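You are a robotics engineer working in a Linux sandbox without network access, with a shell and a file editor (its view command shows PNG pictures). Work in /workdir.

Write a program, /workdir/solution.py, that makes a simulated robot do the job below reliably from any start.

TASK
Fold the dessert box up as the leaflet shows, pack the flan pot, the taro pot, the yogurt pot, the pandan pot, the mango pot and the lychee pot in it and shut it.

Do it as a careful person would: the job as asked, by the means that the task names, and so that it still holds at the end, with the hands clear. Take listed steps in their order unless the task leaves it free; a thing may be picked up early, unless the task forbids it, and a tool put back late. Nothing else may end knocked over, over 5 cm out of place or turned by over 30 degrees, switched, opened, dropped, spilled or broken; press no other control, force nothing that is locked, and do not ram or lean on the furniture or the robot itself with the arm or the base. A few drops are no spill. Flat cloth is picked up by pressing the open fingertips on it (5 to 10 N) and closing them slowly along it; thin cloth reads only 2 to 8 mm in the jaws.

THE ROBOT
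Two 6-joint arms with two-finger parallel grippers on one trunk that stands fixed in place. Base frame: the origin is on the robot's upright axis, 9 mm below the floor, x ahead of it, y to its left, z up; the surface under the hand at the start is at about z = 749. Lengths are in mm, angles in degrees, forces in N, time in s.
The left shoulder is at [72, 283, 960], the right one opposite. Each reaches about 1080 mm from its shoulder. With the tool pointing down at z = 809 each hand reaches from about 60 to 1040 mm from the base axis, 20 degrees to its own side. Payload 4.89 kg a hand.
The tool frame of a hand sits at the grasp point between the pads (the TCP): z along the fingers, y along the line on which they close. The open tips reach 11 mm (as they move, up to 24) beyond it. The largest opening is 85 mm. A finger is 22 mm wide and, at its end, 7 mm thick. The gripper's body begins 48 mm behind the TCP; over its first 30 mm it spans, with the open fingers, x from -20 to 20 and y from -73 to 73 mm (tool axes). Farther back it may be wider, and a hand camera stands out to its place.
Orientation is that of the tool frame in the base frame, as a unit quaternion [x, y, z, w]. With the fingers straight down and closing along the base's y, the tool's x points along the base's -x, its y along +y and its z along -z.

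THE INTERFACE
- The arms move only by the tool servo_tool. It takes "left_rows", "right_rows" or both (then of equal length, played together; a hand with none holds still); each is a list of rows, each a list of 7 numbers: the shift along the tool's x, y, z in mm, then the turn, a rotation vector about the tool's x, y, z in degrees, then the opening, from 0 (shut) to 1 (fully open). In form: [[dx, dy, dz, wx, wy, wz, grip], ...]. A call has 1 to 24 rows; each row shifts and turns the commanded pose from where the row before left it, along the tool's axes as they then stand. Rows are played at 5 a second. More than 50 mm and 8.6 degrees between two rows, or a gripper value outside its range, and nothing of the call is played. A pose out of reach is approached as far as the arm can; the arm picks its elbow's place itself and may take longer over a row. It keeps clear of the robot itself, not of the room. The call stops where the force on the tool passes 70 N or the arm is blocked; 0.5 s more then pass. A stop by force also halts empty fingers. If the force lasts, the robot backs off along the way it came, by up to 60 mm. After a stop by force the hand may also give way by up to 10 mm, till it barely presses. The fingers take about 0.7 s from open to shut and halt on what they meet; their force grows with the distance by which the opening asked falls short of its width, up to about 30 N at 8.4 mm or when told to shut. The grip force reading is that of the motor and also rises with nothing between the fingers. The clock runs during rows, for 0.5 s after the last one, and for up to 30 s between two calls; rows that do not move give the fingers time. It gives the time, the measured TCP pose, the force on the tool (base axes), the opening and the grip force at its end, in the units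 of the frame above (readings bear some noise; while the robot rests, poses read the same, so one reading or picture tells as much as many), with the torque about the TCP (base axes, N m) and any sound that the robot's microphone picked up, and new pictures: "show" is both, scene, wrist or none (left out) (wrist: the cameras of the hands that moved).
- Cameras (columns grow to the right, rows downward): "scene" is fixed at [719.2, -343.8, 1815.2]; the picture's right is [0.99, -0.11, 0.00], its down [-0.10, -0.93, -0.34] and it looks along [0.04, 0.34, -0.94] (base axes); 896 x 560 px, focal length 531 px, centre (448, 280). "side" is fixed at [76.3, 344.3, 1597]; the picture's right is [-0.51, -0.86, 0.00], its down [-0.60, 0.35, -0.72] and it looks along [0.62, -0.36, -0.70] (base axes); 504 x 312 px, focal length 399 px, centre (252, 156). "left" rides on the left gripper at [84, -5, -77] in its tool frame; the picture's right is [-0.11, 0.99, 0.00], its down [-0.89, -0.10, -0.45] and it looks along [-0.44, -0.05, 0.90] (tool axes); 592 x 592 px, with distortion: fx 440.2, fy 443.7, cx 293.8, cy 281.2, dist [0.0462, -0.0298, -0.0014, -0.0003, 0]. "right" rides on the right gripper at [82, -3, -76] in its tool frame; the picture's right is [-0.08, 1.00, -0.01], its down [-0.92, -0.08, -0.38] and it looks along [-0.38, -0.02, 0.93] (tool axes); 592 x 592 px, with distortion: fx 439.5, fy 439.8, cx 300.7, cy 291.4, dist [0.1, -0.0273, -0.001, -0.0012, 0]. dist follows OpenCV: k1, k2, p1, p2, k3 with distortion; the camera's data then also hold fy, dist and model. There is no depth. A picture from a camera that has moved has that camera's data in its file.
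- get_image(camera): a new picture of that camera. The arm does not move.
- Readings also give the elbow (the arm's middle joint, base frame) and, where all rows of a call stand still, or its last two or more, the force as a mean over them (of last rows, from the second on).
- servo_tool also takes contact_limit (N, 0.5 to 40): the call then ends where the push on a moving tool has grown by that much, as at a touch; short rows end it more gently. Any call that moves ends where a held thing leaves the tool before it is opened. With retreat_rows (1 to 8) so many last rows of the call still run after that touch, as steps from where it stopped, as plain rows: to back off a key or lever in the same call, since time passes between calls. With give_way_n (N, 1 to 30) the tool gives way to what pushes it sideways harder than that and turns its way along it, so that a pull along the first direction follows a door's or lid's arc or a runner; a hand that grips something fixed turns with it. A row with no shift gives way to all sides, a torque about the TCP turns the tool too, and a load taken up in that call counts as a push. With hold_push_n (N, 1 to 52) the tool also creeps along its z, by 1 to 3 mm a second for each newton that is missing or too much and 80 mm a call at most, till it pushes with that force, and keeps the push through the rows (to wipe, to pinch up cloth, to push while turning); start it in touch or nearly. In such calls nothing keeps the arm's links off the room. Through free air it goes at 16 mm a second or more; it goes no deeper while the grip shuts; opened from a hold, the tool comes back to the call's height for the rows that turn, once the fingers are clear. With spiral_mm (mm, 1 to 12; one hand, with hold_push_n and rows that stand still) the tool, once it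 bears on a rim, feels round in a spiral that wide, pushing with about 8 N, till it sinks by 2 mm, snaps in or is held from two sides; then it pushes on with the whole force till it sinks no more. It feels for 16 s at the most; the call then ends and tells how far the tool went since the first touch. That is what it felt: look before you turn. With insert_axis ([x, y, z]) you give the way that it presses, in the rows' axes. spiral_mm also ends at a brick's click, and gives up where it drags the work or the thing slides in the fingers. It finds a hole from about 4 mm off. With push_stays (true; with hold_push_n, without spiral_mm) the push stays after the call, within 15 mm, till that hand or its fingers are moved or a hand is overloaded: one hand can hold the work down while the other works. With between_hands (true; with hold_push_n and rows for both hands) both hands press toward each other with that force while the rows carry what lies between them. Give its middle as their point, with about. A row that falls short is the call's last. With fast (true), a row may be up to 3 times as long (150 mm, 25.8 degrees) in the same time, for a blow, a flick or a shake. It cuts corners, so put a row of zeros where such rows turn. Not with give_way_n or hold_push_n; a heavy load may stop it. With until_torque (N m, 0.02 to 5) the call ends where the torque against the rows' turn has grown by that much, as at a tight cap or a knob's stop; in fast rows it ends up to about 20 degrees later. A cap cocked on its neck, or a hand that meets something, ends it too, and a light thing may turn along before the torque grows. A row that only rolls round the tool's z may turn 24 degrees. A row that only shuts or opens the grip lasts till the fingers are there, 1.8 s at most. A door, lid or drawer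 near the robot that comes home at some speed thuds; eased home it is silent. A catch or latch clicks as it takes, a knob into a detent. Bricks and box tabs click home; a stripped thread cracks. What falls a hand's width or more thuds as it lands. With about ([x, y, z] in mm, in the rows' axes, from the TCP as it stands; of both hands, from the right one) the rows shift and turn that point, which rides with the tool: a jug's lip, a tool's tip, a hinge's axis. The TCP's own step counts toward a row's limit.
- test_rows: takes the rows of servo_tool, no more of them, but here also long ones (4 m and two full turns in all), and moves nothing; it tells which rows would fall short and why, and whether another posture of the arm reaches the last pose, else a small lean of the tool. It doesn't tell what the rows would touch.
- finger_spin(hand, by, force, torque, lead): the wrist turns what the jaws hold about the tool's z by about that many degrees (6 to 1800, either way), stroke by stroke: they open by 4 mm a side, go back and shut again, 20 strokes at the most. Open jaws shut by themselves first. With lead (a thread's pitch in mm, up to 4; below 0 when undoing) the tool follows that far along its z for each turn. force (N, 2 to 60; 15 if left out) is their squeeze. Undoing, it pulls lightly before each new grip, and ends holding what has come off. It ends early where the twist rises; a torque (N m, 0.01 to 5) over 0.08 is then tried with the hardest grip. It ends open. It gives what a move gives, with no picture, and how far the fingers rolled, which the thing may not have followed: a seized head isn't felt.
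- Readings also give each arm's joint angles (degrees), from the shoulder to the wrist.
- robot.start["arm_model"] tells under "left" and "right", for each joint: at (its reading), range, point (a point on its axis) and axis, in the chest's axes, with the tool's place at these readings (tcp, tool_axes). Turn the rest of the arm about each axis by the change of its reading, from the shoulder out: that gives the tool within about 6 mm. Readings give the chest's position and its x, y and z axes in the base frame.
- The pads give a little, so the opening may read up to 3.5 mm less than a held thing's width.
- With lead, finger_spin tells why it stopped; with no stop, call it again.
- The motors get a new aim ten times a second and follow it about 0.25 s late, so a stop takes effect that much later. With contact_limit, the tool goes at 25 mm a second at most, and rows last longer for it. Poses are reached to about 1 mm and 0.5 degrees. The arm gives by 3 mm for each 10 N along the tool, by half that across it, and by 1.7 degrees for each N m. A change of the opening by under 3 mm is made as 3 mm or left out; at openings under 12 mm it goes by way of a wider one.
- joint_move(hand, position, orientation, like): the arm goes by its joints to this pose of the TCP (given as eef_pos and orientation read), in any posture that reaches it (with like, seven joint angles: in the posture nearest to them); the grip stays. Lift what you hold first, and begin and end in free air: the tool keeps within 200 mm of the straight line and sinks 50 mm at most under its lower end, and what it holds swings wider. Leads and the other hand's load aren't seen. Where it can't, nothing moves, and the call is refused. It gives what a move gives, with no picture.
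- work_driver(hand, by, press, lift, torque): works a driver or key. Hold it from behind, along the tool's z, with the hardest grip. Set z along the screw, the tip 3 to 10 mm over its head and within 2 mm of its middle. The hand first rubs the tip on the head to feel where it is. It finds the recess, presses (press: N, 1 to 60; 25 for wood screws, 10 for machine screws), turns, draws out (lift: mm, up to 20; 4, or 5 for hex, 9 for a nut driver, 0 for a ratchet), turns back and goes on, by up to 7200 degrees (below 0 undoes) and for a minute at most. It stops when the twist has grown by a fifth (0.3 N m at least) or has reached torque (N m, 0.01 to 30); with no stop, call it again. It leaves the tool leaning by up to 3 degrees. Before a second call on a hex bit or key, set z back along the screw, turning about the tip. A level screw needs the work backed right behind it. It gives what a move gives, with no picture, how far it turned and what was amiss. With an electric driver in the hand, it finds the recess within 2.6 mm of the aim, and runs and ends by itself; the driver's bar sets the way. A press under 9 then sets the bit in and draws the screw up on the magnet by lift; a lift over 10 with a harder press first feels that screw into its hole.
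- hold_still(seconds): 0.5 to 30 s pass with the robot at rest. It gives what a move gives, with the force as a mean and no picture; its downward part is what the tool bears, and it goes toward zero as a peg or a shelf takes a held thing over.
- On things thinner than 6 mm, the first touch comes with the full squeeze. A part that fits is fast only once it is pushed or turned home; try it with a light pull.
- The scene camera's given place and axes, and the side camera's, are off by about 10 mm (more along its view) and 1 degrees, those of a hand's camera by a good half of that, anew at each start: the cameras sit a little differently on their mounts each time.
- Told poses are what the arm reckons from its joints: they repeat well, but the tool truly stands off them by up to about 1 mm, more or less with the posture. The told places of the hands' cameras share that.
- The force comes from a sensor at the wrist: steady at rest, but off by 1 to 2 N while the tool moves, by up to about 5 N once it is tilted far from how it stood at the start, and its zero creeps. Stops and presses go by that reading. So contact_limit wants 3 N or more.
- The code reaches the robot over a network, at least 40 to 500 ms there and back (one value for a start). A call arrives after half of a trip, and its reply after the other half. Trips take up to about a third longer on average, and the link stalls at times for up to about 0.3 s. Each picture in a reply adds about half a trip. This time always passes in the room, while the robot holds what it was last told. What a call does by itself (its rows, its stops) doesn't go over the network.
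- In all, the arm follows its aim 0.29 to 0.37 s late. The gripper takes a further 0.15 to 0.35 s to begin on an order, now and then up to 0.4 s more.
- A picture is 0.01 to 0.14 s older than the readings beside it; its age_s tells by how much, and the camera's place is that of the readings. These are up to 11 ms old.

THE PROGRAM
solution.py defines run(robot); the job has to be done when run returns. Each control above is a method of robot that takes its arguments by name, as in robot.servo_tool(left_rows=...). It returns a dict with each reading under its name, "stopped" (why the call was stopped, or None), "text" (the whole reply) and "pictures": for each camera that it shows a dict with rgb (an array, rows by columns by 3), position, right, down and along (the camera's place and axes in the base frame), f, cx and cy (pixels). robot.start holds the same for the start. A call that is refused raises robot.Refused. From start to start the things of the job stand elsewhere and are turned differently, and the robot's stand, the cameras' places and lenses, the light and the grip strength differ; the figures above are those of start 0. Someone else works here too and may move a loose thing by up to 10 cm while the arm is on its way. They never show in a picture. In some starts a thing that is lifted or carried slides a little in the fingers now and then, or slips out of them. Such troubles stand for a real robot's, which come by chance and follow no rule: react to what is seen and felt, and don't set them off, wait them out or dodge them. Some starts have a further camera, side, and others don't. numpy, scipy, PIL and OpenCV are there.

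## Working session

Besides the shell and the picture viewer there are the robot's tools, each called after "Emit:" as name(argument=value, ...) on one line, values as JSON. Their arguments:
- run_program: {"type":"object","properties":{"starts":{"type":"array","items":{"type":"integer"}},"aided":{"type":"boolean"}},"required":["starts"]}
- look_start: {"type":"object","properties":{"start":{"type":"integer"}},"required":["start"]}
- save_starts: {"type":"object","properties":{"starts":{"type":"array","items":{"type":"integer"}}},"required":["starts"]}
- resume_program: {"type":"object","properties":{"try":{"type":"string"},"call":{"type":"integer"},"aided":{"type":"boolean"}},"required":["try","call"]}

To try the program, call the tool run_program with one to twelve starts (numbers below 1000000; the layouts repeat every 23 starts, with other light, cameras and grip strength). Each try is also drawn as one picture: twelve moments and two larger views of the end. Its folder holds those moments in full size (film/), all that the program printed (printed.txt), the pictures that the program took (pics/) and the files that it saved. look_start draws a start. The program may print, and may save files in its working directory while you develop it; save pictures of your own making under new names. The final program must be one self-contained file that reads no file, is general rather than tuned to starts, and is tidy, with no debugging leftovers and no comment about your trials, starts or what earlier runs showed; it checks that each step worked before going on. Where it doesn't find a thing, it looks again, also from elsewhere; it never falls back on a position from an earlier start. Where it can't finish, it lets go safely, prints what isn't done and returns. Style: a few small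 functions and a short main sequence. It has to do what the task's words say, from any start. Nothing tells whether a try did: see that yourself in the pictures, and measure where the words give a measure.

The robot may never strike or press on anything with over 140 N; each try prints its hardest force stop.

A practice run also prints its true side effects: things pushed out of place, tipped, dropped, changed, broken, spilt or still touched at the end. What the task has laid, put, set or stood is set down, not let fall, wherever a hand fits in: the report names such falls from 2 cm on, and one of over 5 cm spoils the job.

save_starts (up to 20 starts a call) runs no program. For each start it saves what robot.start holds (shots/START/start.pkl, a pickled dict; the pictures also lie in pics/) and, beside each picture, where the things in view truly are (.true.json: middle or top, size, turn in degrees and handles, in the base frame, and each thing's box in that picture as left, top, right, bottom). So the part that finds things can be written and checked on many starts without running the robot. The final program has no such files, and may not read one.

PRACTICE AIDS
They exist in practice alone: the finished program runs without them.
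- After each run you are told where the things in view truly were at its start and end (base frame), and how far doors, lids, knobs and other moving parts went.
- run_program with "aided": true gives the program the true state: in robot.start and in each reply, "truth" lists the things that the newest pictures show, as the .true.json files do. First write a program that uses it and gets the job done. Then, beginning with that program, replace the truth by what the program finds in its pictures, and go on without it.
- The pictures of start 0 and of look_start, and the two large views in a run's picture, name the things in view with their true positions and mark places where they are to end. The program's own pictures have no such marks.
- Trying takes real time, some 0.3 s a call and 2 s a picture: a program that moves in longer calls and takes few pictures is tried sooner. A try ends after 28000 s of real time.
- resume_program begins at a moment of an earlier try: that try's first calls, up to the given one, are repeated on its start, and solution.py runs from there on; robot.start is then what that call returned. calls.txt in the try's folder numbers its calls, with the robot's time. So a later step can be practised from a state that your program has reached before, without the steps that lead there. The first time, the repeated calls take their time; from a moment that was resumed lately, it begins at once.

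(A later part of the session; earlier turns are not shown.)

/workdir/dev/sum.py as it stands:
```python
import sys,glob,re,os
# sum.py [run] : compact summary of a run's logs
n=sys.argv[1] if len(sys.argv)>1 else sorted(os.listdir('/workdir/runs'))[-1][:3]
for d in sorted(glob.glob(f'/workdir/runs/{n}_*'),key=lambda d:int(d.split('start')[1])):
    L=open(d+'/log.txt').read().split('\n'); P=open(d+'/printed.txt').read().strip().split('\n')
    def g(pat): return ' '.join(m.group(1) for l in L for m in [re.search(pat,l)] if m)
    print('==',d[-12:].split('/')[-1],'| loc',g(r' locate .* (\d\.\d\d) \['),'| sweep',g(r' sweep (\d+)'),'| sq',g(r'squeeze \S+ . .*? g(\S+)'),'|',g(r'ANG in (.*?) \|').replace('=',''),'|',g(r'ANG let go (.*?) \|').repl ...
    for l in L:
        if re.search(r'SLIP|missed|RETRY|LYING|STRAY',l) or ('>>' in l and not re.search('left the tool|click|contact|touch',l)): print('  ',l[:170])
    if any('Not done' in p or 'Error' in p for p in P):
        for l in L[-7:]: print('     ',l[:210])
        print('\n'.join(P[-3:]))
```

Emit:
run_program(starts=[1,2,4,7,8,13,15,19], aided=true)

```text
start 1: the program ran to its end; ended at 956 s after 390 calls; force stops 0; side effects: none; picture: runs/041_start1/film.png
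truly, at the start (base frame, mm): dessert box middle [782.0, 123.0, 739.0], turned -173.0 degrees; flan pot middle [639.0, 277.0, 749.0], turned -100.0 degrees; dessert box inside top [782.0, 121.0, 741.0], turned -173.0 degrees; taro pot middle [1025.0, -379.0, 749.0], turned -112.0 degrees; yogurt pot middle [721.0, -250.0, 749.0], turned 166.0 degrees; pandan pot middle [694.0, 408.0, 749.0], turned 22.0 degrees; mango pot middle [825.0, -269.0, 749.0], turned -137.0 degrees; lychee pot middle [841.0, 520.0, 749.0], turned -162.0 degrees; dessert box right lid wing middle [689.0, -91.0, 739.0], turned to 0.0 degrees (shut 90.0, open 0.0); dessert box right front ear middle [641.0, 207.0, 739.0], turned to -0.0 degrees (shut 90.0, open 0.0); dessert box right back ear middle [666.0, 8.0, 739.0], turned to 0.0 degrees (shut 90.0, open 0.0); dessert box inner wall middle [762.0, 285.0, 739.0], turned to -0.0 degrees (shut 90.0, open 0.0); dessert box wall top middle [766.0, 254.0, 739.0], turned to -0.0 degrees (shut 90.0, open 0.0); dessert box front wall middle [770.0, 224.0, 739.0], turned to -0.0 degrees (shut 90.0, open 0.0); dessert box right side middle [653.0, 107.0, 739.0], turned to 0.0 degrees (shut 90.0, open 0.0); dessert box lid flap middle [817.0, -164.0, 739.0], turned to 0.0 degrees (shut 90.0, open 0.0)
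truly, at the end (base frame, mm): dessert box middle [702.0, 72.0, 739.0], turned 98.0 degrees; flan pot middle [728.0, 75.0, 752.0], turned -111.0 degrees; dessert box inside top [700.0, 72.0, 741.0], turned 98.0 degrees; taro pot middle [677.0, 8.0, 752.0], turned -129.0 degrees; yogurt pot middle [670.0, 67.0, 752.0], turned 23.0 degrees; pandan pot middle [663.0, 126.0, 752.0], turned 20.0 degrees; mango pot middle [733.0, 15.0, 752.0], turned -139.0 degrees; lychee pot middle [717.0, 133.0, 752.0], turned -164.0 degrees; dessert box right side middle [689.0, 173.0, 767.0], turned to 90.5 degrees (shut 90.0, open 0.0); dessert box right lid wing middle [685.0, 165.0, 772.0], turned to 99.3 degrees (shut 90.0, open 0.0); dessert box right back ear middle [623.0, 135.0, 767.0], turned to 89.6 degrees (shut 90.0, open 0.0)
truly, parts that move: dessert box right lid wing turns from 90 (shut) to 0 (open) degrees: 0 at the start, 0 to 169.1 on the way, 99.3 at the end; dessert box right front ear turns from 90 (shut) to 0 (open) degrees: -0 at the start, -76.7 to 172 on the way, 89.6 at the end; dessert box right back ear turns from 90 (shut) to 0 (open) degrees: 0 at the start, -76.5 to 172 on the way, 89.6 at the end; dessert box inner wall turns from 90 (shut) to 0 (open) degrees: -0 at the start, -0 to 108.7 on the way, 90.8 at the end; dessert box wall top turns from 90 (shut) to 0 (open) degrees: -0 at the start, -0 to 97.9 on the way, 88.5 at the end; dessert box front wall turns from 90 (shut) to 0 (open) degrees: -0 at the start, -0.2 to 90.6 on the way, 89.5 at the end; dessert box right side turns from 90 (shut) to 0 (open) degrees: 0 at the start, 0 to 160.4 on the way, 90.5 at the end; dessert box lid flap turns from 90 (shut) to 0 (open) degrees: 0 at the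 start, -0.4 to 107.1 on the way, 86.3 at the end

start 2: the program ran to its end; ended at 965 s after 427 calls; force stops 0; side effects: none; picture: runs/041_start2/film.png
truly, at the start (base frame, mm): dessert box middle [802.0, 145.0, 735.0], turned 179.0 degrees; flan pot middle [1027.0, -151.0, 745.0], turned 78.0 degrees; dessert box inside top [802.0, 143.0, 736.0], turned 179.0 degrees; taro pot middle [597.0, 230.0, 745.0], turned 138.0 degrees; yogurt pot middle [773.0, -315.0, 745.0], turned 5.0 degrees; pandan pot middle [817.0, 434.0, 745.0], turned 109.0 degrees; mango pot middle [635.0, 329.0, 745.0], turned 144.0 degrees; lychee pot middle [979.0, -259.0, 745.0], turned 134.0 degrees; dessert box right front ear middle [668.0, 255.0, 735.0], turned to -0.0 degrees (shut 90.0, open 0.0); dessert box inner wall middle [804.0, 318.0, 735.0], turned to -0.0 degrees (shut 90.0, open 0.0); dessert box wall top middle [803.0, 286.0, 735.0], turned to -0.0 degrees (shut 90.0, open 0.0); dessert box front wall middle [803.0, 254.0, 735.0], turned to -0.0 degrees (shut 90.0, open 0.0); dessert box right side middle [667.0, 146.0, 735.0], turned to 0.0 degrees (shut 90.0, open 0.0); dessert box right lid wing middle [676.0, -70.0, 735.0], turned to 0.0 degrees (shut 90.0, open 0.0); dessert box right back ear middle [666.0, 40.0, 735.0], turned to 0.0 degrees (shut 90.0, open 0.0); dessert box left front ear middle [938.0, 252.0, 735.0], turned to -0.0 degrees (shut 90.0, open 0.0)
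truly, at the end (base frame, mm): dessert box middle [676.0, 68.0, 735.0], turned 104.0 degrees; flan pot middle [647.0, 6.0, 748.0], turned 50.0 degrees; dessert box inside top [674.0, 67.0, 736.0], turned 104.0 degrees; yogurt pot middle [637.0, 57.0, 748.0], turned 4.0 degrees; pandan pot middle [686.0, 69.0, 748.0], turned 107.0 degrees; mango pot middle [674.0, 120.0, 748.0], turned 151.0 degrees; lychee pot middle [697.0, 16.0, 748.0], turned 131.0 degrees; dessert box right side middle [650.0, 170.0, 764.0], turned to 90.4 degrees (shut 90.0, open 0.0); dessert box right lid wing middle [647.0, 162.0, 767.0], turned to 97.0 degrees (shut 90.0, open 0.0); dessert box right back ear middle [583.0, 123.0, 763.0], turned to 89.7 degrees (shut 90.0, open 0.0); dessert box right front ear middle [732.0, 158.0, 763.0], turned to 89.6 degrees (shut 90.0, open 0.0)
truly, parts that move: dessert box right front ear turns from 90 (shut) to 0 (open) degrees: -0 at the start, -70.8 to 172 on the way, 89.6 at the end; dessert box inner wall turns from 90 (shut) to 0 (open) degrees: -0 at the start, -0 to 105.1 on the way, 92.1 at the end; dessert box wall top turns from 90 (shut) to 0 (open) degrees: -0 at the start, -0 to 97.6 on the way, 87.1 at the end; dessert box front wall turns from 90 (shut) to 0 (open) degrees: -0 at the start, -0.2 to 90.7 on the way, 89.5 at the end; dessert box right side turns from 90 (shut) to 0 (open) degrees: 0 at the start, 0 to 158.7 on the way, 90.4 at the end; dessert box right lid wing turns from 90 (shut) to 0 (open) degrees: 0 at the start, 0 to 165.9 on the way, 97 at the end; dessert box right back ear turns from 90 (shut) to 0 (open) degrees: 0 at the start, -70.6 to 172 on the way, 89.7 at the end; dessert box left front ear turns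 from 90 (shut) to 0 (open) degrees: -0 at the start, -71.2 to 172 on the way, 89.6 at the end

start 4: the program ran to its end; ended at 900 s after 415 calls; force stops 0; side effects: none; picture: runs/041_start4/film.png
truly, at the start (base frame, mm): dessert box middle [808.0, 219.0, 738.0], turned 176.0 degrees; flan pot middle [979.0, -1.0, 749.0], turned -74.0 degrees; dessert box inside top [808.0, 218.0, 740.0], turned 176.0 degrees; taro pot middle [907.0, -181.0, 749.0], turned -3.0 degrees; yogurt pot middle [706.0, -175.0, 749.0], turned -139.0 degrees; pandan pot middle [795.0, 634.0, 749.0], turned -113.0 degrees; mango pot middle [686.0, 625.0, 749.0], turned -157.0 degrees; lychee pot middle [871.0, 536.0, 749.0], turned 86.0 degrees; dessert box right lid wing middle [675.0, 27.0, 738.0], turned to 0.0 degrees (shut 90.0, open 0.0); dessert box lid flap middle [785.0, -72.0, 738.0], turned to 0.0 degrees (shut 90.0, open 0.0); dessert box right back ear middle [672.0, 128.0, 738.0], turned to 0.0 degrees (shut 90.0, open 0.0); dessert box lid middle [793.0, 21.0, 738.0], turned to 0.0 degrees (shut 90.0, open 0.0)
truly, at the end (base frame, mm): dessert box middle [688.0, 120.0, 738.0], turned 100.0 degrees; flan pot middle [657.0, 59.0, 752.0], turned -117.0 degrees; dessert box inside top [686.0, 120.0, 740.0], turned 100.0 degrees; taro pot middle [711.0, 67.0, 752.0], turned -2.0 degrees; yogurt pot middle [649.0, 113.0, 752.0], turned -102.0 degrees; pandan pot middle [693.0, 176.0, 752.0], turned -114.0 degrees; mango pot middle [702.0, 122.0, 752.0], turned -158.0 degrees; lychee pot middle [641.0, 168.0, 752.0], turned 106.0 degrees; dessert box right side middle [670.0, 222.0, 764.0], turned to 90.5 degrees (shut 90.0, open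 0.0); dessert box right lid wing middle [667.0, 214.0, 767.0], turned to 98.1 degrees (shut 90.0, open 0.0); dessert box right back ear middle [603.0, 181.0, 764.0], turned to 89.6 degrees (shut 90.0, open 0.0); dessert box right front ear middle [748.0, 204.0, 764.0], turned to 89.6 degrees (shut 90.0, open 0.0); dessert box lid middle [681.0, 119.0, 786.0], turned to 94.9 degrees (shut 90.0, open 0.0); dessert box back wall middle [611.0, 107.0, 764.0], turned to 87.7 degrees (shut 90.0, open 0.0)
truly, parts that move: dessert box right lid wing turns from 90 (shut) to 0 (open) degrees: 0 at the start, 0 to 168.4 on the way, 98.1 at the end; dessert box lid flap turns from 90 (shut) to 0 (open) degrees: 0 at the start, -0.5 to 107.7 on the way, 84.8 at the end; dessert box right back ear turns from 90 (shut) to 0 (open) degrees: 0 at the start, -74.3 to 172 on the way, 89.6 at the end; dessert box lid turns from 90 (shut) to 0 (open) degrees: 0 at the start, -0.1 to 94.9 on the way, 94.9 at the end; dessert box inner wall turns from 90 (shut) to 0 (open) degrees: -0 at the start, -0 to 109.1 on the way, 87.9 at the end; dessert box wall top turns from 90 (shut) to 0 (open) degrees: -0 at the start, -0 to 98.4 on the way, 91.3 at the end; dessert box front wall turns from 90 (shut) to 0 (open) degrees: -0 at the start, -0.5 to 90.7 on the way, 89.4 at the end; dessert box left front ear turns from 90 (shut) to 0 (open) degrees: -0 at the start, -76.8 to 172 on the way, 89.6 at the end

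start 7: the program ran to its end; ended at 941 s after 434 calls; force stops 0; side effects: none; picture: runs/041_start7/film.png
truly, at the start (base frame, mm): dessert box middle [762.0, 18.0, 735.0], turned 169.0 degrees; flan pot middle [697.0, -361.0, 745.0], turned -146.0 degrees; dessert box inside top [762.0, 16.0, 737.0], turned 169.0 degrees; taro pot middle [836.0, 301.0, 745.0], turned 54.0 degrees; yogurt pot middle [984.0, 250.0, 745.0], turned -53.0 degrees; pandan pot middle [939.0, -393.0, 745.0], turned 134.0 degrees; mango pot middle [666.0, 263.0, 745.0], turned -154.0 degrees; lychee pot middle [1020.0, -211.0, 745.0], turned -120.0 degrees; dessert box right front ear middle [655.0, 150.0, 735.0], turned to -0.0 degrees (shut 90.0, open 0.0); dessert box right lid wing middle [603.0, -164.0, 735.0], turned to 0.0 degrees (shut 90.0, open 0.0); dessert box inner wall middle [794.0, 177.0, 735.0], turned to -0.0 degrees (shut 90.0, open 0.0); dessert box right side middle [633.0, 43.0, 735.0], turned to 0.0 degrees (shut 90.0, open 0.0); dessert box wall top middle [788.0, 149.0, 735.0], turned to -0.0 degrees (shut 90.0, open 0.0); dessert box right back ear middle [613.0, -60.0, 735.0], turned to 0.0 degrees (shut 90.0, open 0.0); dessert box front wall middle [783.0, 121.0, 735.0], turned to -0.0 degrees (shut 90.0, open 0.0); dessert box lid middle [721.0, -185.0, 735.0], turned to 0.0 degrees (shut 90.0, open 0.0)
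truly, at the end (base frame, mm): dessert box middle [663.0, -31.0, 735.0], turned 90.0 degrees; flan pot middle [617.0, -86.0, 748.0], turned -148.0 degrees; dessert box inside top [661.0, -31.0, 737.0], turned 90.0 degrees; taro pot middle [672.0, -32.0, 748.0], turned 55.0 degrees; yogurt pot middle [619.0, 20.0, 748.0], turned -16.0 degrees; pandan pot middle [623.0, -32.0, 748.0], turned 163.0 degrees; mango pot middle [673.0, 22.0, 748.0], turned -152.0 degrees; lychee pot middle [670.0, -86.0, 748.0], turned -125.0 degrees; dessert box left side middle [664.0, -136.0, 761.0], turned to 90.7 degrees (shut 90.0, open 0.0); dessert box left lid wing middle [659.0, -130.0, 764.0], turned to 97.2 degrees (shut 90.0, open 0.0); dessert box left back ear middle [586.0, -109.0, 760.0], turned to 90.4 degrees (shut 90.0, open 0.0)
truly, parts that move: dessert box right front ear turns from 90 (shut) to 0 (open) degrees: -0 at the start, -78.9 to 172 on the way, 89.6 at the end; dessert box right lid wing turns from 90 (shut) to 0 (open) degrees: 0 at the start, 0 to 168.7 on the way, 98.4 at the end; dessert box inner wall turns from 90 (shut) to 0 (open) degrees: -0 at the start, -0 to 109 on the way, 91.7 at the end; dessert box right side turns from 90 (shut) to 0 (open) degrees: 0 at the start, 0 to 161 on the way, 90.5 at the end; dessert box wall top turns from 90 (shut) to 0 (open) degrees: -0 at the start, -0 to 98 on the way, 87.5 at the end; dessert box right back ear turns from 90 (shut) to 0 (open) degrees: 0 at the start, -78.9 to 172 on the way, 90.3 at the end; dessert box front wall turns from 90 (shut) to 0 (open) degrees: -0 at the start, -0.6 to 91.2 on the way, 89.4 at the end; dessert box lid turns from 90 (shut) to 0 (open) degrees: 0 at the start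, -0.5 to 94.4 on the way, 94.4 at the end

start 8: the program ran to its end; ended at 866 s after 389 calls; force stops 0; side effects: none; picture: runs/041_start8/film.png
truly, at the start (base frame, mm): dessert box middle [794.0, 6.0, 737.0], turned -166.0 degrees; flan pot middle [833.0, -483.0, 747.0], turned 159.0 degrees; dessert box inside top [795.0, 4.0, 739.0], turned -166.0 degrees; taro pot middle [919.0, -401.0, 747.0], turned 70.0 degrees; yogurt pot middle [765.0, 305.0, 747.0], turned 95.0 degrees; pandan pot middle [939.0, 282.0, 747.0], turned 81.0 degrees; mango pot middle [758.0, -396.0, 747.0], turned 13.0 degrees; lychee pot middle [902.0, 429.0, 747.0], turned -77.0 degrees; dessert box right lid wing middle [729.0, -231.0, 737.0], turned to 0.0 degrees (shut 90.0, open 0.0); dessert box lid flap middle [870.0, -292.0, 737.0], turned to -0.0 degrees (shut 90.0, open 0.0); dessert box lid middle [846.0, -198.0, 737.0], turned to -0.0 degrees (shut 90.0, open 0.0); dessert box right back ear middle [691.0, -127.0, 737.0], turned to 0.0 degrees (shut 90.0, open 0.0); dessert box back wall middle [821.0, -99.0, 737.0], turned to -0.0 degrees (shut 90.0, open 0.0); dessert box right front ear middle [640.0, 75.0, 737.0], turned to -0.0 degrees (shut 90.0, open 0.0); dessert box inner wall middle [752.0, 174.0, 737.0], turned to -0.0 degrees (shut 90.0, open 0.0); dessert box wall top middle [760.0, 142.0, 737.0], turned to -0.0 degrees (shut 90.0, open 0.0)
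truly, at the end (base frame, mm): dessert box middle [712.0, -51.0, 737.0], turned 87.0 degrees; flan pot middle [727.0, -110.0, 750.0], turned 161.0 degrees; dessert box inside top [710.0, -51.0, 739.0], turned 87.0 degrees; taro pot middle [672.0, -107.0, 750.0], turned 31.0 degrees; yogurt pot middle [734.0, 4.0, 750.0], turned 97.0 degrees; pandan pot middle [681.0, 8.0, 750.0], turned 113.0 degrees; mango pot middle [679.0, -51.0, 750.0], turned 15.0 degrees; lychee pot middle [733.0, -54.0, 750.0], turned -74.0 degrees; dessert box left side middle [707.0, -154.0, 767.0], turned to 90.4 degrees (shut 90.0, open 0.0); dessert box left lid wing middle [703.0, -147.0, 770.0], turned to 93.8 degrees (shut 90.0, open 0.0); dessert box left back ear middle [634.0, -120.0, 767.0], turned to 89.6 degrees (shut 90.0, open 0.0)
truly, parts that move: dessert box right lid wing turns from 90 (shut) to 0 (open) degrees: 0 at the start, 0 to 169.2 on the way, 99.1 at the end; dessert box lid flap turns from 90 (shut) to 0 (open) degrees: -0 at the start, -1.2 to 107 on the way, 85.3 at the end; dessert box lid turns from 90 (shut) to 0 (open) degrees: -0 at the start, -0.3 to 94.5 on the way, 94.5 at the end; dessert box right back ear turns from 90 (shut) to 0 (open) degrees: 0 at the start, -72.4 to 172 on the way, 89.5 at the end; dessert box back wall turns from 90 (shut) to 0 (open) degrees: -0 at the start, -0.4 to 90.4 on the way, 88.1 at the end; dessert box right front ear turns from 90 (shut) to 0 (open) degrees: -0 at the start, -72.7 to 172 on the way, 89.6 at the end; dessert box inner wall turns from 90 (shut) to 0 (open) degrees: -0 at the start, -0 to 103.4 on the way, 89.8 at the end; dessert box wall top turns from 90 (shut) to 0 (open) degrees: -0 at the start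, -0 to 98.3 on the way, 89.6 at the end

start 13: the program ran to its end; ended at 892 s after 412 calls; force stops 0; side effects: none; picture: runs/041_start13/film.png
truly, at the start (base frame, mm): dessert box middle [761.0, -253.0, 746.0], turned 144.0 degrees; flan pot middle [926.0, 147.0, 757.0], turned -33.0 degrees; dessert box inside top [759.0, -255.0, 748.0], turned 144.0 degrees; taro pot middle [666.0, 112.0, 757.0], turned -139.0 degrees; yogurt pot middle [868.0, -566.0, 757.0], turned 39.0 degrees; pandan pot middle [528.0, -619.0, 757.0], turned -15.0 degrees; mango pot middle [783.0, -665.0, 757.0], turned -50.0 degrees; lychee pot middle [820.0, 44.0, 757.0], turned -126.0 degrees; dessert box right lid wing middle [548.0, -352.0, 746.0], turned to 0.0 degrees (shut 90.0, open 0.0); dessert box lid flap middle [586.0, -492.0, 746.0], turned to -0.0 degrees (shut 90.0, open 0.0); dessert box lid middle [641.0, -416.0, 746.0], turned to 0.0 degrees (shut 90.0, open 0.0); dessert box right front ear middle [722.0, -96.0, 746.0], turned to -0.0 degrees (shut 90.0, open 0.0); dessert box right back ear middle [600.0, -263.0, 746.0], turned to 0.0 degrees (shut 90.0, open 0.0); dessert box right side middle [660.0, -180.0, 746.0], turned to 0.0 degrees (shut 90.0, open 0.0); dessert box back wall middle [699.0, -337.0, 746.0], turned to -0.0 degrees (shut 90.0, open 0.0); dessert box left lid wing middle [731.0, -485.0, 746.0], turned to 0.0 degrees (shut 90.0, open 0.0)
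truly, at the end (base frame, mm): dessert box middle [662.0, -150.0, 746.0], turned 80.0 degrees; flan pot middle [638.0, -87.0, 760.0], turned 2.0 degrees; dessert box inside top [661.0, -150.0, 748.0], turned 80.0 degrees; taro pot middle [691.0, -98.0, 760.0], turned -135.0 degrees; yogurt pot middle [668.0, -208.0, 760.0], turned 39.0 degrees; pandan pot middle [627.0, -142.0, 760.0], turned 154.0 degrees; mango pot middle [614.0, -199.0, 760.0], turned -52.0 degrees; lychee pot middle [682.0, -153.0, 760.0], turned -125.0 degrees; dessert box left side middle [645.0, -247.0, 772.0], turned to 90.4 degrees (shut 90.0, open 0.0); dessert box left lid wing middle [641.0, -239.0, 775.0], turned to 98.9 degrees (shut 90.0, open 0.0); dessert box left back ear middle [576.0, -205.0, 771.0], turned to 89.5 degrees (shut 90.0, open 0.0); dessert box left front ear middle [724.0, -231.0, 771.0], turned to 89.6 degrees (shut 90.0, open 0.0); dessert box lid middle [656.0, -149.0, 794.0], turned to 94.9 degrees (shut 90.0, open 0.0); dessert box back wall middle [585.0, -136.0, 772.0], turned to 87.7 degrees (shut 90.0, open 0.0); dessert box wall top middle [736.0, -163.0, 797.0], turned to 88.9 degrees (shut 90.0, open 0.0); dessert box inner wall middle [732.0, -163.0, 772.0], turned to 90.3 degrees (shut 90.0, open 0.0)
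truly, parts that move: dessert box right lid wing turns from 90 (shut) to 0 (open) degrees: 0 at the start, 0 to 164.3 on the way, 95.4 at the end; dessert box lid flap turns from 90 (shut) to 0 (open) degrees: -0 at the start, -0.8 to 109.6 on the way, 84.9 at the end; dessert box lid turns from 90 (shut) to 0 (open) degrees: 0 at the start, -0.5 to 94.9 on the way, 94.9 at the end; dessert box right front ear turns from 90 (shut) to 0 (open) degrees: -0 at the start, -77.7 to 172 on the way, 89.6 at the end; dessert box right back ear turns from 90 (shut) to 0 (open) degrees: 0 at the start, -77.9 to 172 on the way, 89.5 at the end; dessert box right side turns from 90 (shut) to 0 (open) degrees: 0 at the start, 0 to 160.6 on the way, 90.5 at the end; dessert box back wall turns from 90 (shut) to 0 (open) degrees: -0 at the start, -0.2 to 90.5 on the way, 87.7 at the end; dessert box left lid wing turns from 90 (shut) to 0 (open) degrees: 0 at the start, 0 to 170.6 on the way, 98.9 at the end

start 15: the program ran to its end; ended at 918 s after 391 calls; force stops 0; side effects: none; picture: runs/041_start15/film.png
truly, at the start (base frame, mm): dessert box middle [829.0, -3.0, 738.0], turned 143.0 degrees; flan pot middle [775.0, 369.0, 748.0], turned 82.0 degrees; dessert box inside top [828.0, -4.0, 739.0], turned 143.0 degrees; taro pot middle [852.0, 356.0, 748.0], turned -80.0 degrees; yogurt pot middle [717.0, -452.0, 748.0], turned -135.0 degrees; pandan pot middle [649.0, 320.0, 748.0], turned -95.0 degrees; mango pot middle [911.0, -429.0, 748.0], turned -175.0 degrees; lychee pot middle [763.0, -323.0, 748.0], turned -116.0 degrees; dessert box left lid wing middle [795.0, -239.0, 738.0], turned to 0.0 degrees (shut 90.0, open 0.0); dessert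 box lid flap middle [646.0, -241.0, 738.0], turned to 0.0 degrees (shut 90.0, open 0.0); dessert box lid middle [704.0, -166.0, 738.0], turned to 0.0 degrees (shut 90.0, open 0.0); dessert box left back ear middle [867.0, -164.0, 738.0], turned to 0.0 degrees (shut 90.0, open 0.0); dessert box back wall middle [765.0, -86.0, 738.0], turned to -0.0 degrees (shut 90.0, open 0.0); dessert box right lid wing middle [609.0, -97.0, 738.0], turned to 0.0 degrees (shut 90.0, open 0.0); dessert box left side middle [930.0, -81.0, 738.0], turned to 0.0 degrees (shut 90.0, open 0.0); dessert box right side middle [727.0, 75.0, 738.0], turned to 0.0 degrees (shut 90.0, open 0.0)
truly, at the end (base frame, mm): dessert box middle [688.0, -47.0, 738.0], turned 88.0 degrees; flan pot middle [652.0, 8.0, 751.0], turned 80.0 degrees; dessert box inside top [687.0, -47.0, 739.0], turned 88.0 degrees; taro pot middle [704.0, 8.0, 751.0], turned -71.0 degrees; yogurt pot middle [699.0, -104.0, 751.0], turned -136.0 degrees; pandan pot middle [702.0, -49.0, 751.0], turned 69.0 degrees; mango pot middle [645.0, -101.0, 751.0], turned 143.0 degrees; lychee pot middle [651.0, -47.0, 751.0], turned -116.0 degrees; dessert box left side middle [686.0, -148.0, 764.0], turned to 90.9 degrees (shut 90.0, open 0.0); dessert box left lid wing middle [681.0, -141.0, 767.0], turned to 98.4 degrees (shut 90.0, open 0.0); dessert box left back ear middle [611.0, -117.0, 764.0], turned to 89.6 degrees (shut 90.0, open 0.0)
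truly, parts that move: dessert box left lid wing turns from 90 (shut) to 0 (open) degrees: 0 at the start, 0 to 168.2 on the way, 98.4 at the end; dessert box lid flap turns from 90 (shut) to 0 (open) degrees: 0 at the start, -1 to 106.9 on the way, 85 at the end; dessert box lid turns from 90 (shut) to 0 (open) degrees: 0 at the start, -0.5 to 94.7 on the way, 94.7 at the end; dessert box left back ear turns from 90 (shut) to 0 (open) degrees: 0 at the start, -42.4 to 172 on the way, 89.6 at the end; dessert box back wall turns from 90 (shut) to 0 (open) degrees: -0 at the start, -0.5 to 90.5 on the way, 87.8 at the end; dessert box right lid wing turns from 90 (shut) to 0 (open) degrees: 0 at the start, 0 to 165.9 on the way, 97.1 at the end; dessert box left side turns from 90 (shut) to 0 (open) degrees: 0 at the start, 0 to 160.4 on the way, 90.9 at the end; dessert box right side turns from 90 (shut) to 0 (open) degrees: 0 at the start, 0 to 160.3 on the way, 90.5 at the end

start 19: the program ran to its end; ended at 254 s after 109 calls; force stops 0; side effects: none; picture: runs/041_start19/film.png
truly, at the start (base frame, mm): dessert box middle [782.0, 355.0, 743.0], turned 141.0 degrees; flan pot middle [669.0, -38.0, 754.0], turned -72.0 degrees; dessert box inside top [781.0, 354.0, 744.0], turned 141.0 degrees; taro pot middle [890.0, -47.0, 754.0], turned 21.0 degrees; yogurt pot middle [729.0, 632.0, 754.0], turned -55.0 degrees; pandan pot middle [836.0, 660.0, 754.0], turned 135.0 degrees; mango pot middle [1046.0, 450.0, 754.0], turned -168.0 degrees; lychee pot middle [728.0, -89.0, 754.0], turned 76.0 degrees; dessert box right back ear middle [621.0, 352.0, 743.0], turned to 0.0 degrees (shut 90.0, open 0.0); dessert box right lid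 wing middle [560.0, 261.0, 743.0], turned to 0.0 degrees (shut 90.0, open 0.0); dessert box lid flap middle [586.0, 117.0, 743.0], turned to 0.0 degrees (shut 90.0, open 0.0); dessert box right side middle [687.0, 434.0, 743.0], turned to 0.0 degrees (shut 90.0, open 0.0); dessert box left lid wing middle [732.0, 119.0, 743.0], turned to 0.0 degrees (shut 90.0, open 0.0); dessert box lid middle [649.0, 193.0, 743.0], turned to -0.0 degrees (shut 90.0, open 0.0); dessert box back wall middle [714.0, 272.0, 743.0], turned to -0.0 degrees (shut 90.0, open 0.0); dessert box right front ear middle [754.0, 514.0, 743.0], turned to -0.0 degrees (shut 90.0, open 0.0)
truly, at the end (base frame, mm): dessert box middle [728.0, 149.0, 743.0], turned 138.0 degrees; flan pot middle [636.0, -237.0, 754.0], turned -71.0 degrees; dessert box inside top [727.0, 148.0, 744.0], turned 138.0 degrees; taro pot middle [854.0, -204.0, 754.0], turned 12.0 degrees; yogurt pot middle [729.0, 632.0, 754.0], turned -55.0 degrees; pandan pot middle [836.0, 660.0, 754.0], turned 135.0 degrees; mango pot middle [795.0, 596.0, 754.0], turned -156.0 degrees; lychee pot middle [764.0, -237.0, 754.0], turned 76.0 degrees; dessert box right front ear middle [708.0, 309.0, 743.0], turned to 0.1 degrees (shut 90.0, open 0.0); dessert box right side middle [637.0, 231.0, 743.0], turned to 0.1 degrees (shut 90.0, open 0.0); dessert box right back ear middle [567.0, 153.0, 743.0], turned to 0.1 degrees (shut 90.0, open 0.0); dessert box wall top middle [822.0, 252.0, 743.0], turned to 0.0 degrees (shut 90.0, open 0.0); dessert box inner wall middle [843.0, 275.0, 743.0], turned to 0.0 degrees (shut 90.0, open 0.0); dessert box front wall middle [801.0, 229.0, 743.0], turned to 0.0 degrees (shut 90.0, open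 0.0)
truly, parts that move: dessert box right back ear turns from 90 (shut) to 0 (open) degrees: 0 at the start, 0 to 0.1 on the way, 0.1 at the end; dessert box right lid wing turns from 90 (shut) to 0 (open) degrees: 0 at the start, 0 to 0 on the way, -0 at the end; dessert box lid flap turns from 90 (shut) to 0 (open) degrees: 0 at the start, 0 to 0 on the way, 0 at the end; dessert box right side turns from 90 (shut) to 0 (open) degrees: 0 at the start, 0 to 0.1 on the way, 0.1 at the end; dessert box left lid wing turns from 90 (shut) to 0 (open) degrees: 0 at the start, 0 to 0 on the way, 0 at the end; dessert box lid turns from 90 (shut) to 0 (open) degrees: -0 at the start, -0 to -0 on the way, -0 at the end; dessert box back wall turns from 90 (shut) to 0 (open) degrees: -0 at the start, -0 to -0 on the way, 0 at the end; dessert box right front ear turns from 90 (shut) to 0 (open) degrees: -0 at the start, -0 to 0.1 on the way, 0.1 at the end
Not done: fold the box, pack the pots, shut the lid (the right hand did not get to its place).
```

```bash
cd /workdir && python3 dev/sum.py
```

```text
== 041_start1 | loc 1.00 0.97 0.97 1.00 1.00 1.00 1.00 1.00 | sweep 161 157 92 90 168 165 94 | sq 9.3 | bw90 fw90 iw91 lbe90 l73 lf107 rfe90 wt88 | bw88 fw90 iw91 lbe90 l94 lf86 rfe90 wt88
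== 041_start2 | loc 0.97 0.99 1.00 1.00 0.99 1.00 1.00 1.00 1.00 | sweep 156 158 92 91 166 166 95 | sq 9.4 | bw90 fw90 iw92 lbe90 l75 lf104 rfe90 wt87 | bw88 fw90 iw92 lbe90 l94 lf85 rfe90 wt87
   #339 t806 pot missed 1 [ 824.  -276.   733.7] 83.30
== 041_start4 | loc 0.99 1.00 0.94 0.94 0.92 1.00 0.88 0.84 0.98 | sweep 160 162 92 90 168 166 90 | sq 9.2 | bw90 fw89 iw88 lbe90 l77 lf108 rfe90 wt91 | bw88 fw89 iw88 lbe90 l95 lf85 rfe90 wt91
== 041_start7 | loc 0.99 0.99 0.77 0.74 0.77 0.72 0.74 0.76 0.76 | sweep 160 163 92 90 165 167 93 | sq 9.2 | bw88 fw89 iw92 lbe90 lfe90 l78 lf111 wt88 | bw88 fw89 iw92 lbe90 lfe90 l94 lf85 wt88
   #345 t786 SLIPPED [ 814.5 -298.   779.6  -18.    17.5  135.2   38.1] 38.00
   #348 t789 pot missed 0 [ 884.5 -336.   733.6] 85.20
== 041_start8 | loc 1.00 0.73 0.72 0.94 1.00 0.98 1.00 1.00 | sweep 157 158 91 91 160 167 94 | sq 9.5 | bw87 fw90 iw90 lbe90 lfe90 l76 lf107 wt90 | bw88 fw90 iw90 lbe90 lfe90 l94 lf85 wt90
== 041_start13 | loc 0.99 0.99 0.92 0.90 0.92 1.00 1.00 1.00 1.00 | sweep 162 163 92 90 169 164 94 | sq 9.1 | bw88 fw89 iw90 lfe90 l79 lf110 rbe90 wt89 | bw88 fw89 iw90 lbe90 lfe90 l95 lf85 rbe90 wt89
== 041_start15 | loc 0.93 0.90 0.82 0.81 0.98 0.86 0.80 0.82 0.84 | sweep 163 163 91 90 168 166 93 | sq 9.9 | bw88 fw90 iw90 lbe90 lfe90 l78 lf107 wt89 | bw88 fw90 iw90 lfe90 l95 lf85 rbe90 wt89
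== 041_start19 | loc 0.95 0.84 | sweep  | sq  |  | 
   #48 t110 pot missed 3 [ 686. -138.  742.] 85.20
      >>#101 right hand out of reach, approached as far as the arm can: row 18 (row 18: the arm would meet the other arm; short by 17.0 mm and 1.0 degrees)
      #76 t168 put [ 1.   0.5 -1.3] [1.  0.2 4.4] 45.60
      #87 t193 locate [743.  176.6 742. ] 137.94 [94.5 79.6 56.8] TRUE [0.3 1.1] 0.06 0.95 [  5.8 -29.1   0. ]
      #96 t214 locate [729.5 149.  742. ] 137.82 [94.5 79.6 56.8] TRUE [1.1 1. ] 0.18 0.84 [-1.4  0.8  0. ]
      #100 t227 hold l [-25.9 -51.4   5. ] e[-0.9 -1.4 15.5] F[ 4.   6.7 36.5] g42.0
         >>#101 right hand out of reach, approached as far as the arm can: row 18 (row 18: the arm would meet the other arm; short by 17.0 mm and 1.0 degrees)
         >>#103 stopped in row 4 (left hand): the held thing left the tool; the commanded pose is now the measured one
      
Not done: fold the box, pack the pots, shut the lid (the right hand did not get to its place).
```

```bash
cd /workdir && ls src dev && wc -l src/*
```

```text
dev:
build.py
core.py
dbg.py
dbg2.py
e1.py
e10.py
e11.py
e12.py
e13.py
e14.py
e15.py
e16.py
e2.py
e3.py
e4.py
e5.py
e6.py
e7.py
e8.py
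e9.py
fold.py
fold_A.py
last.sh
lib0.py
lookdata.py
m1.py
mont.py
off.py
old
pack.py
sum.py
tail.sh
truth.py
vis.py

src:
a_geo.py
b_arms.py
c_see.py
d_plan.py
e_fold.py
f_pack.py
g_main.py
  133 src/a_geo.py
  145 src/b_arms.py
  278 src/c_see.py
   77 src/d_plan.py
  205 src/e_fold.py
  169 src/f_pack.py
   31 src/g_main.py
 1038 total
```

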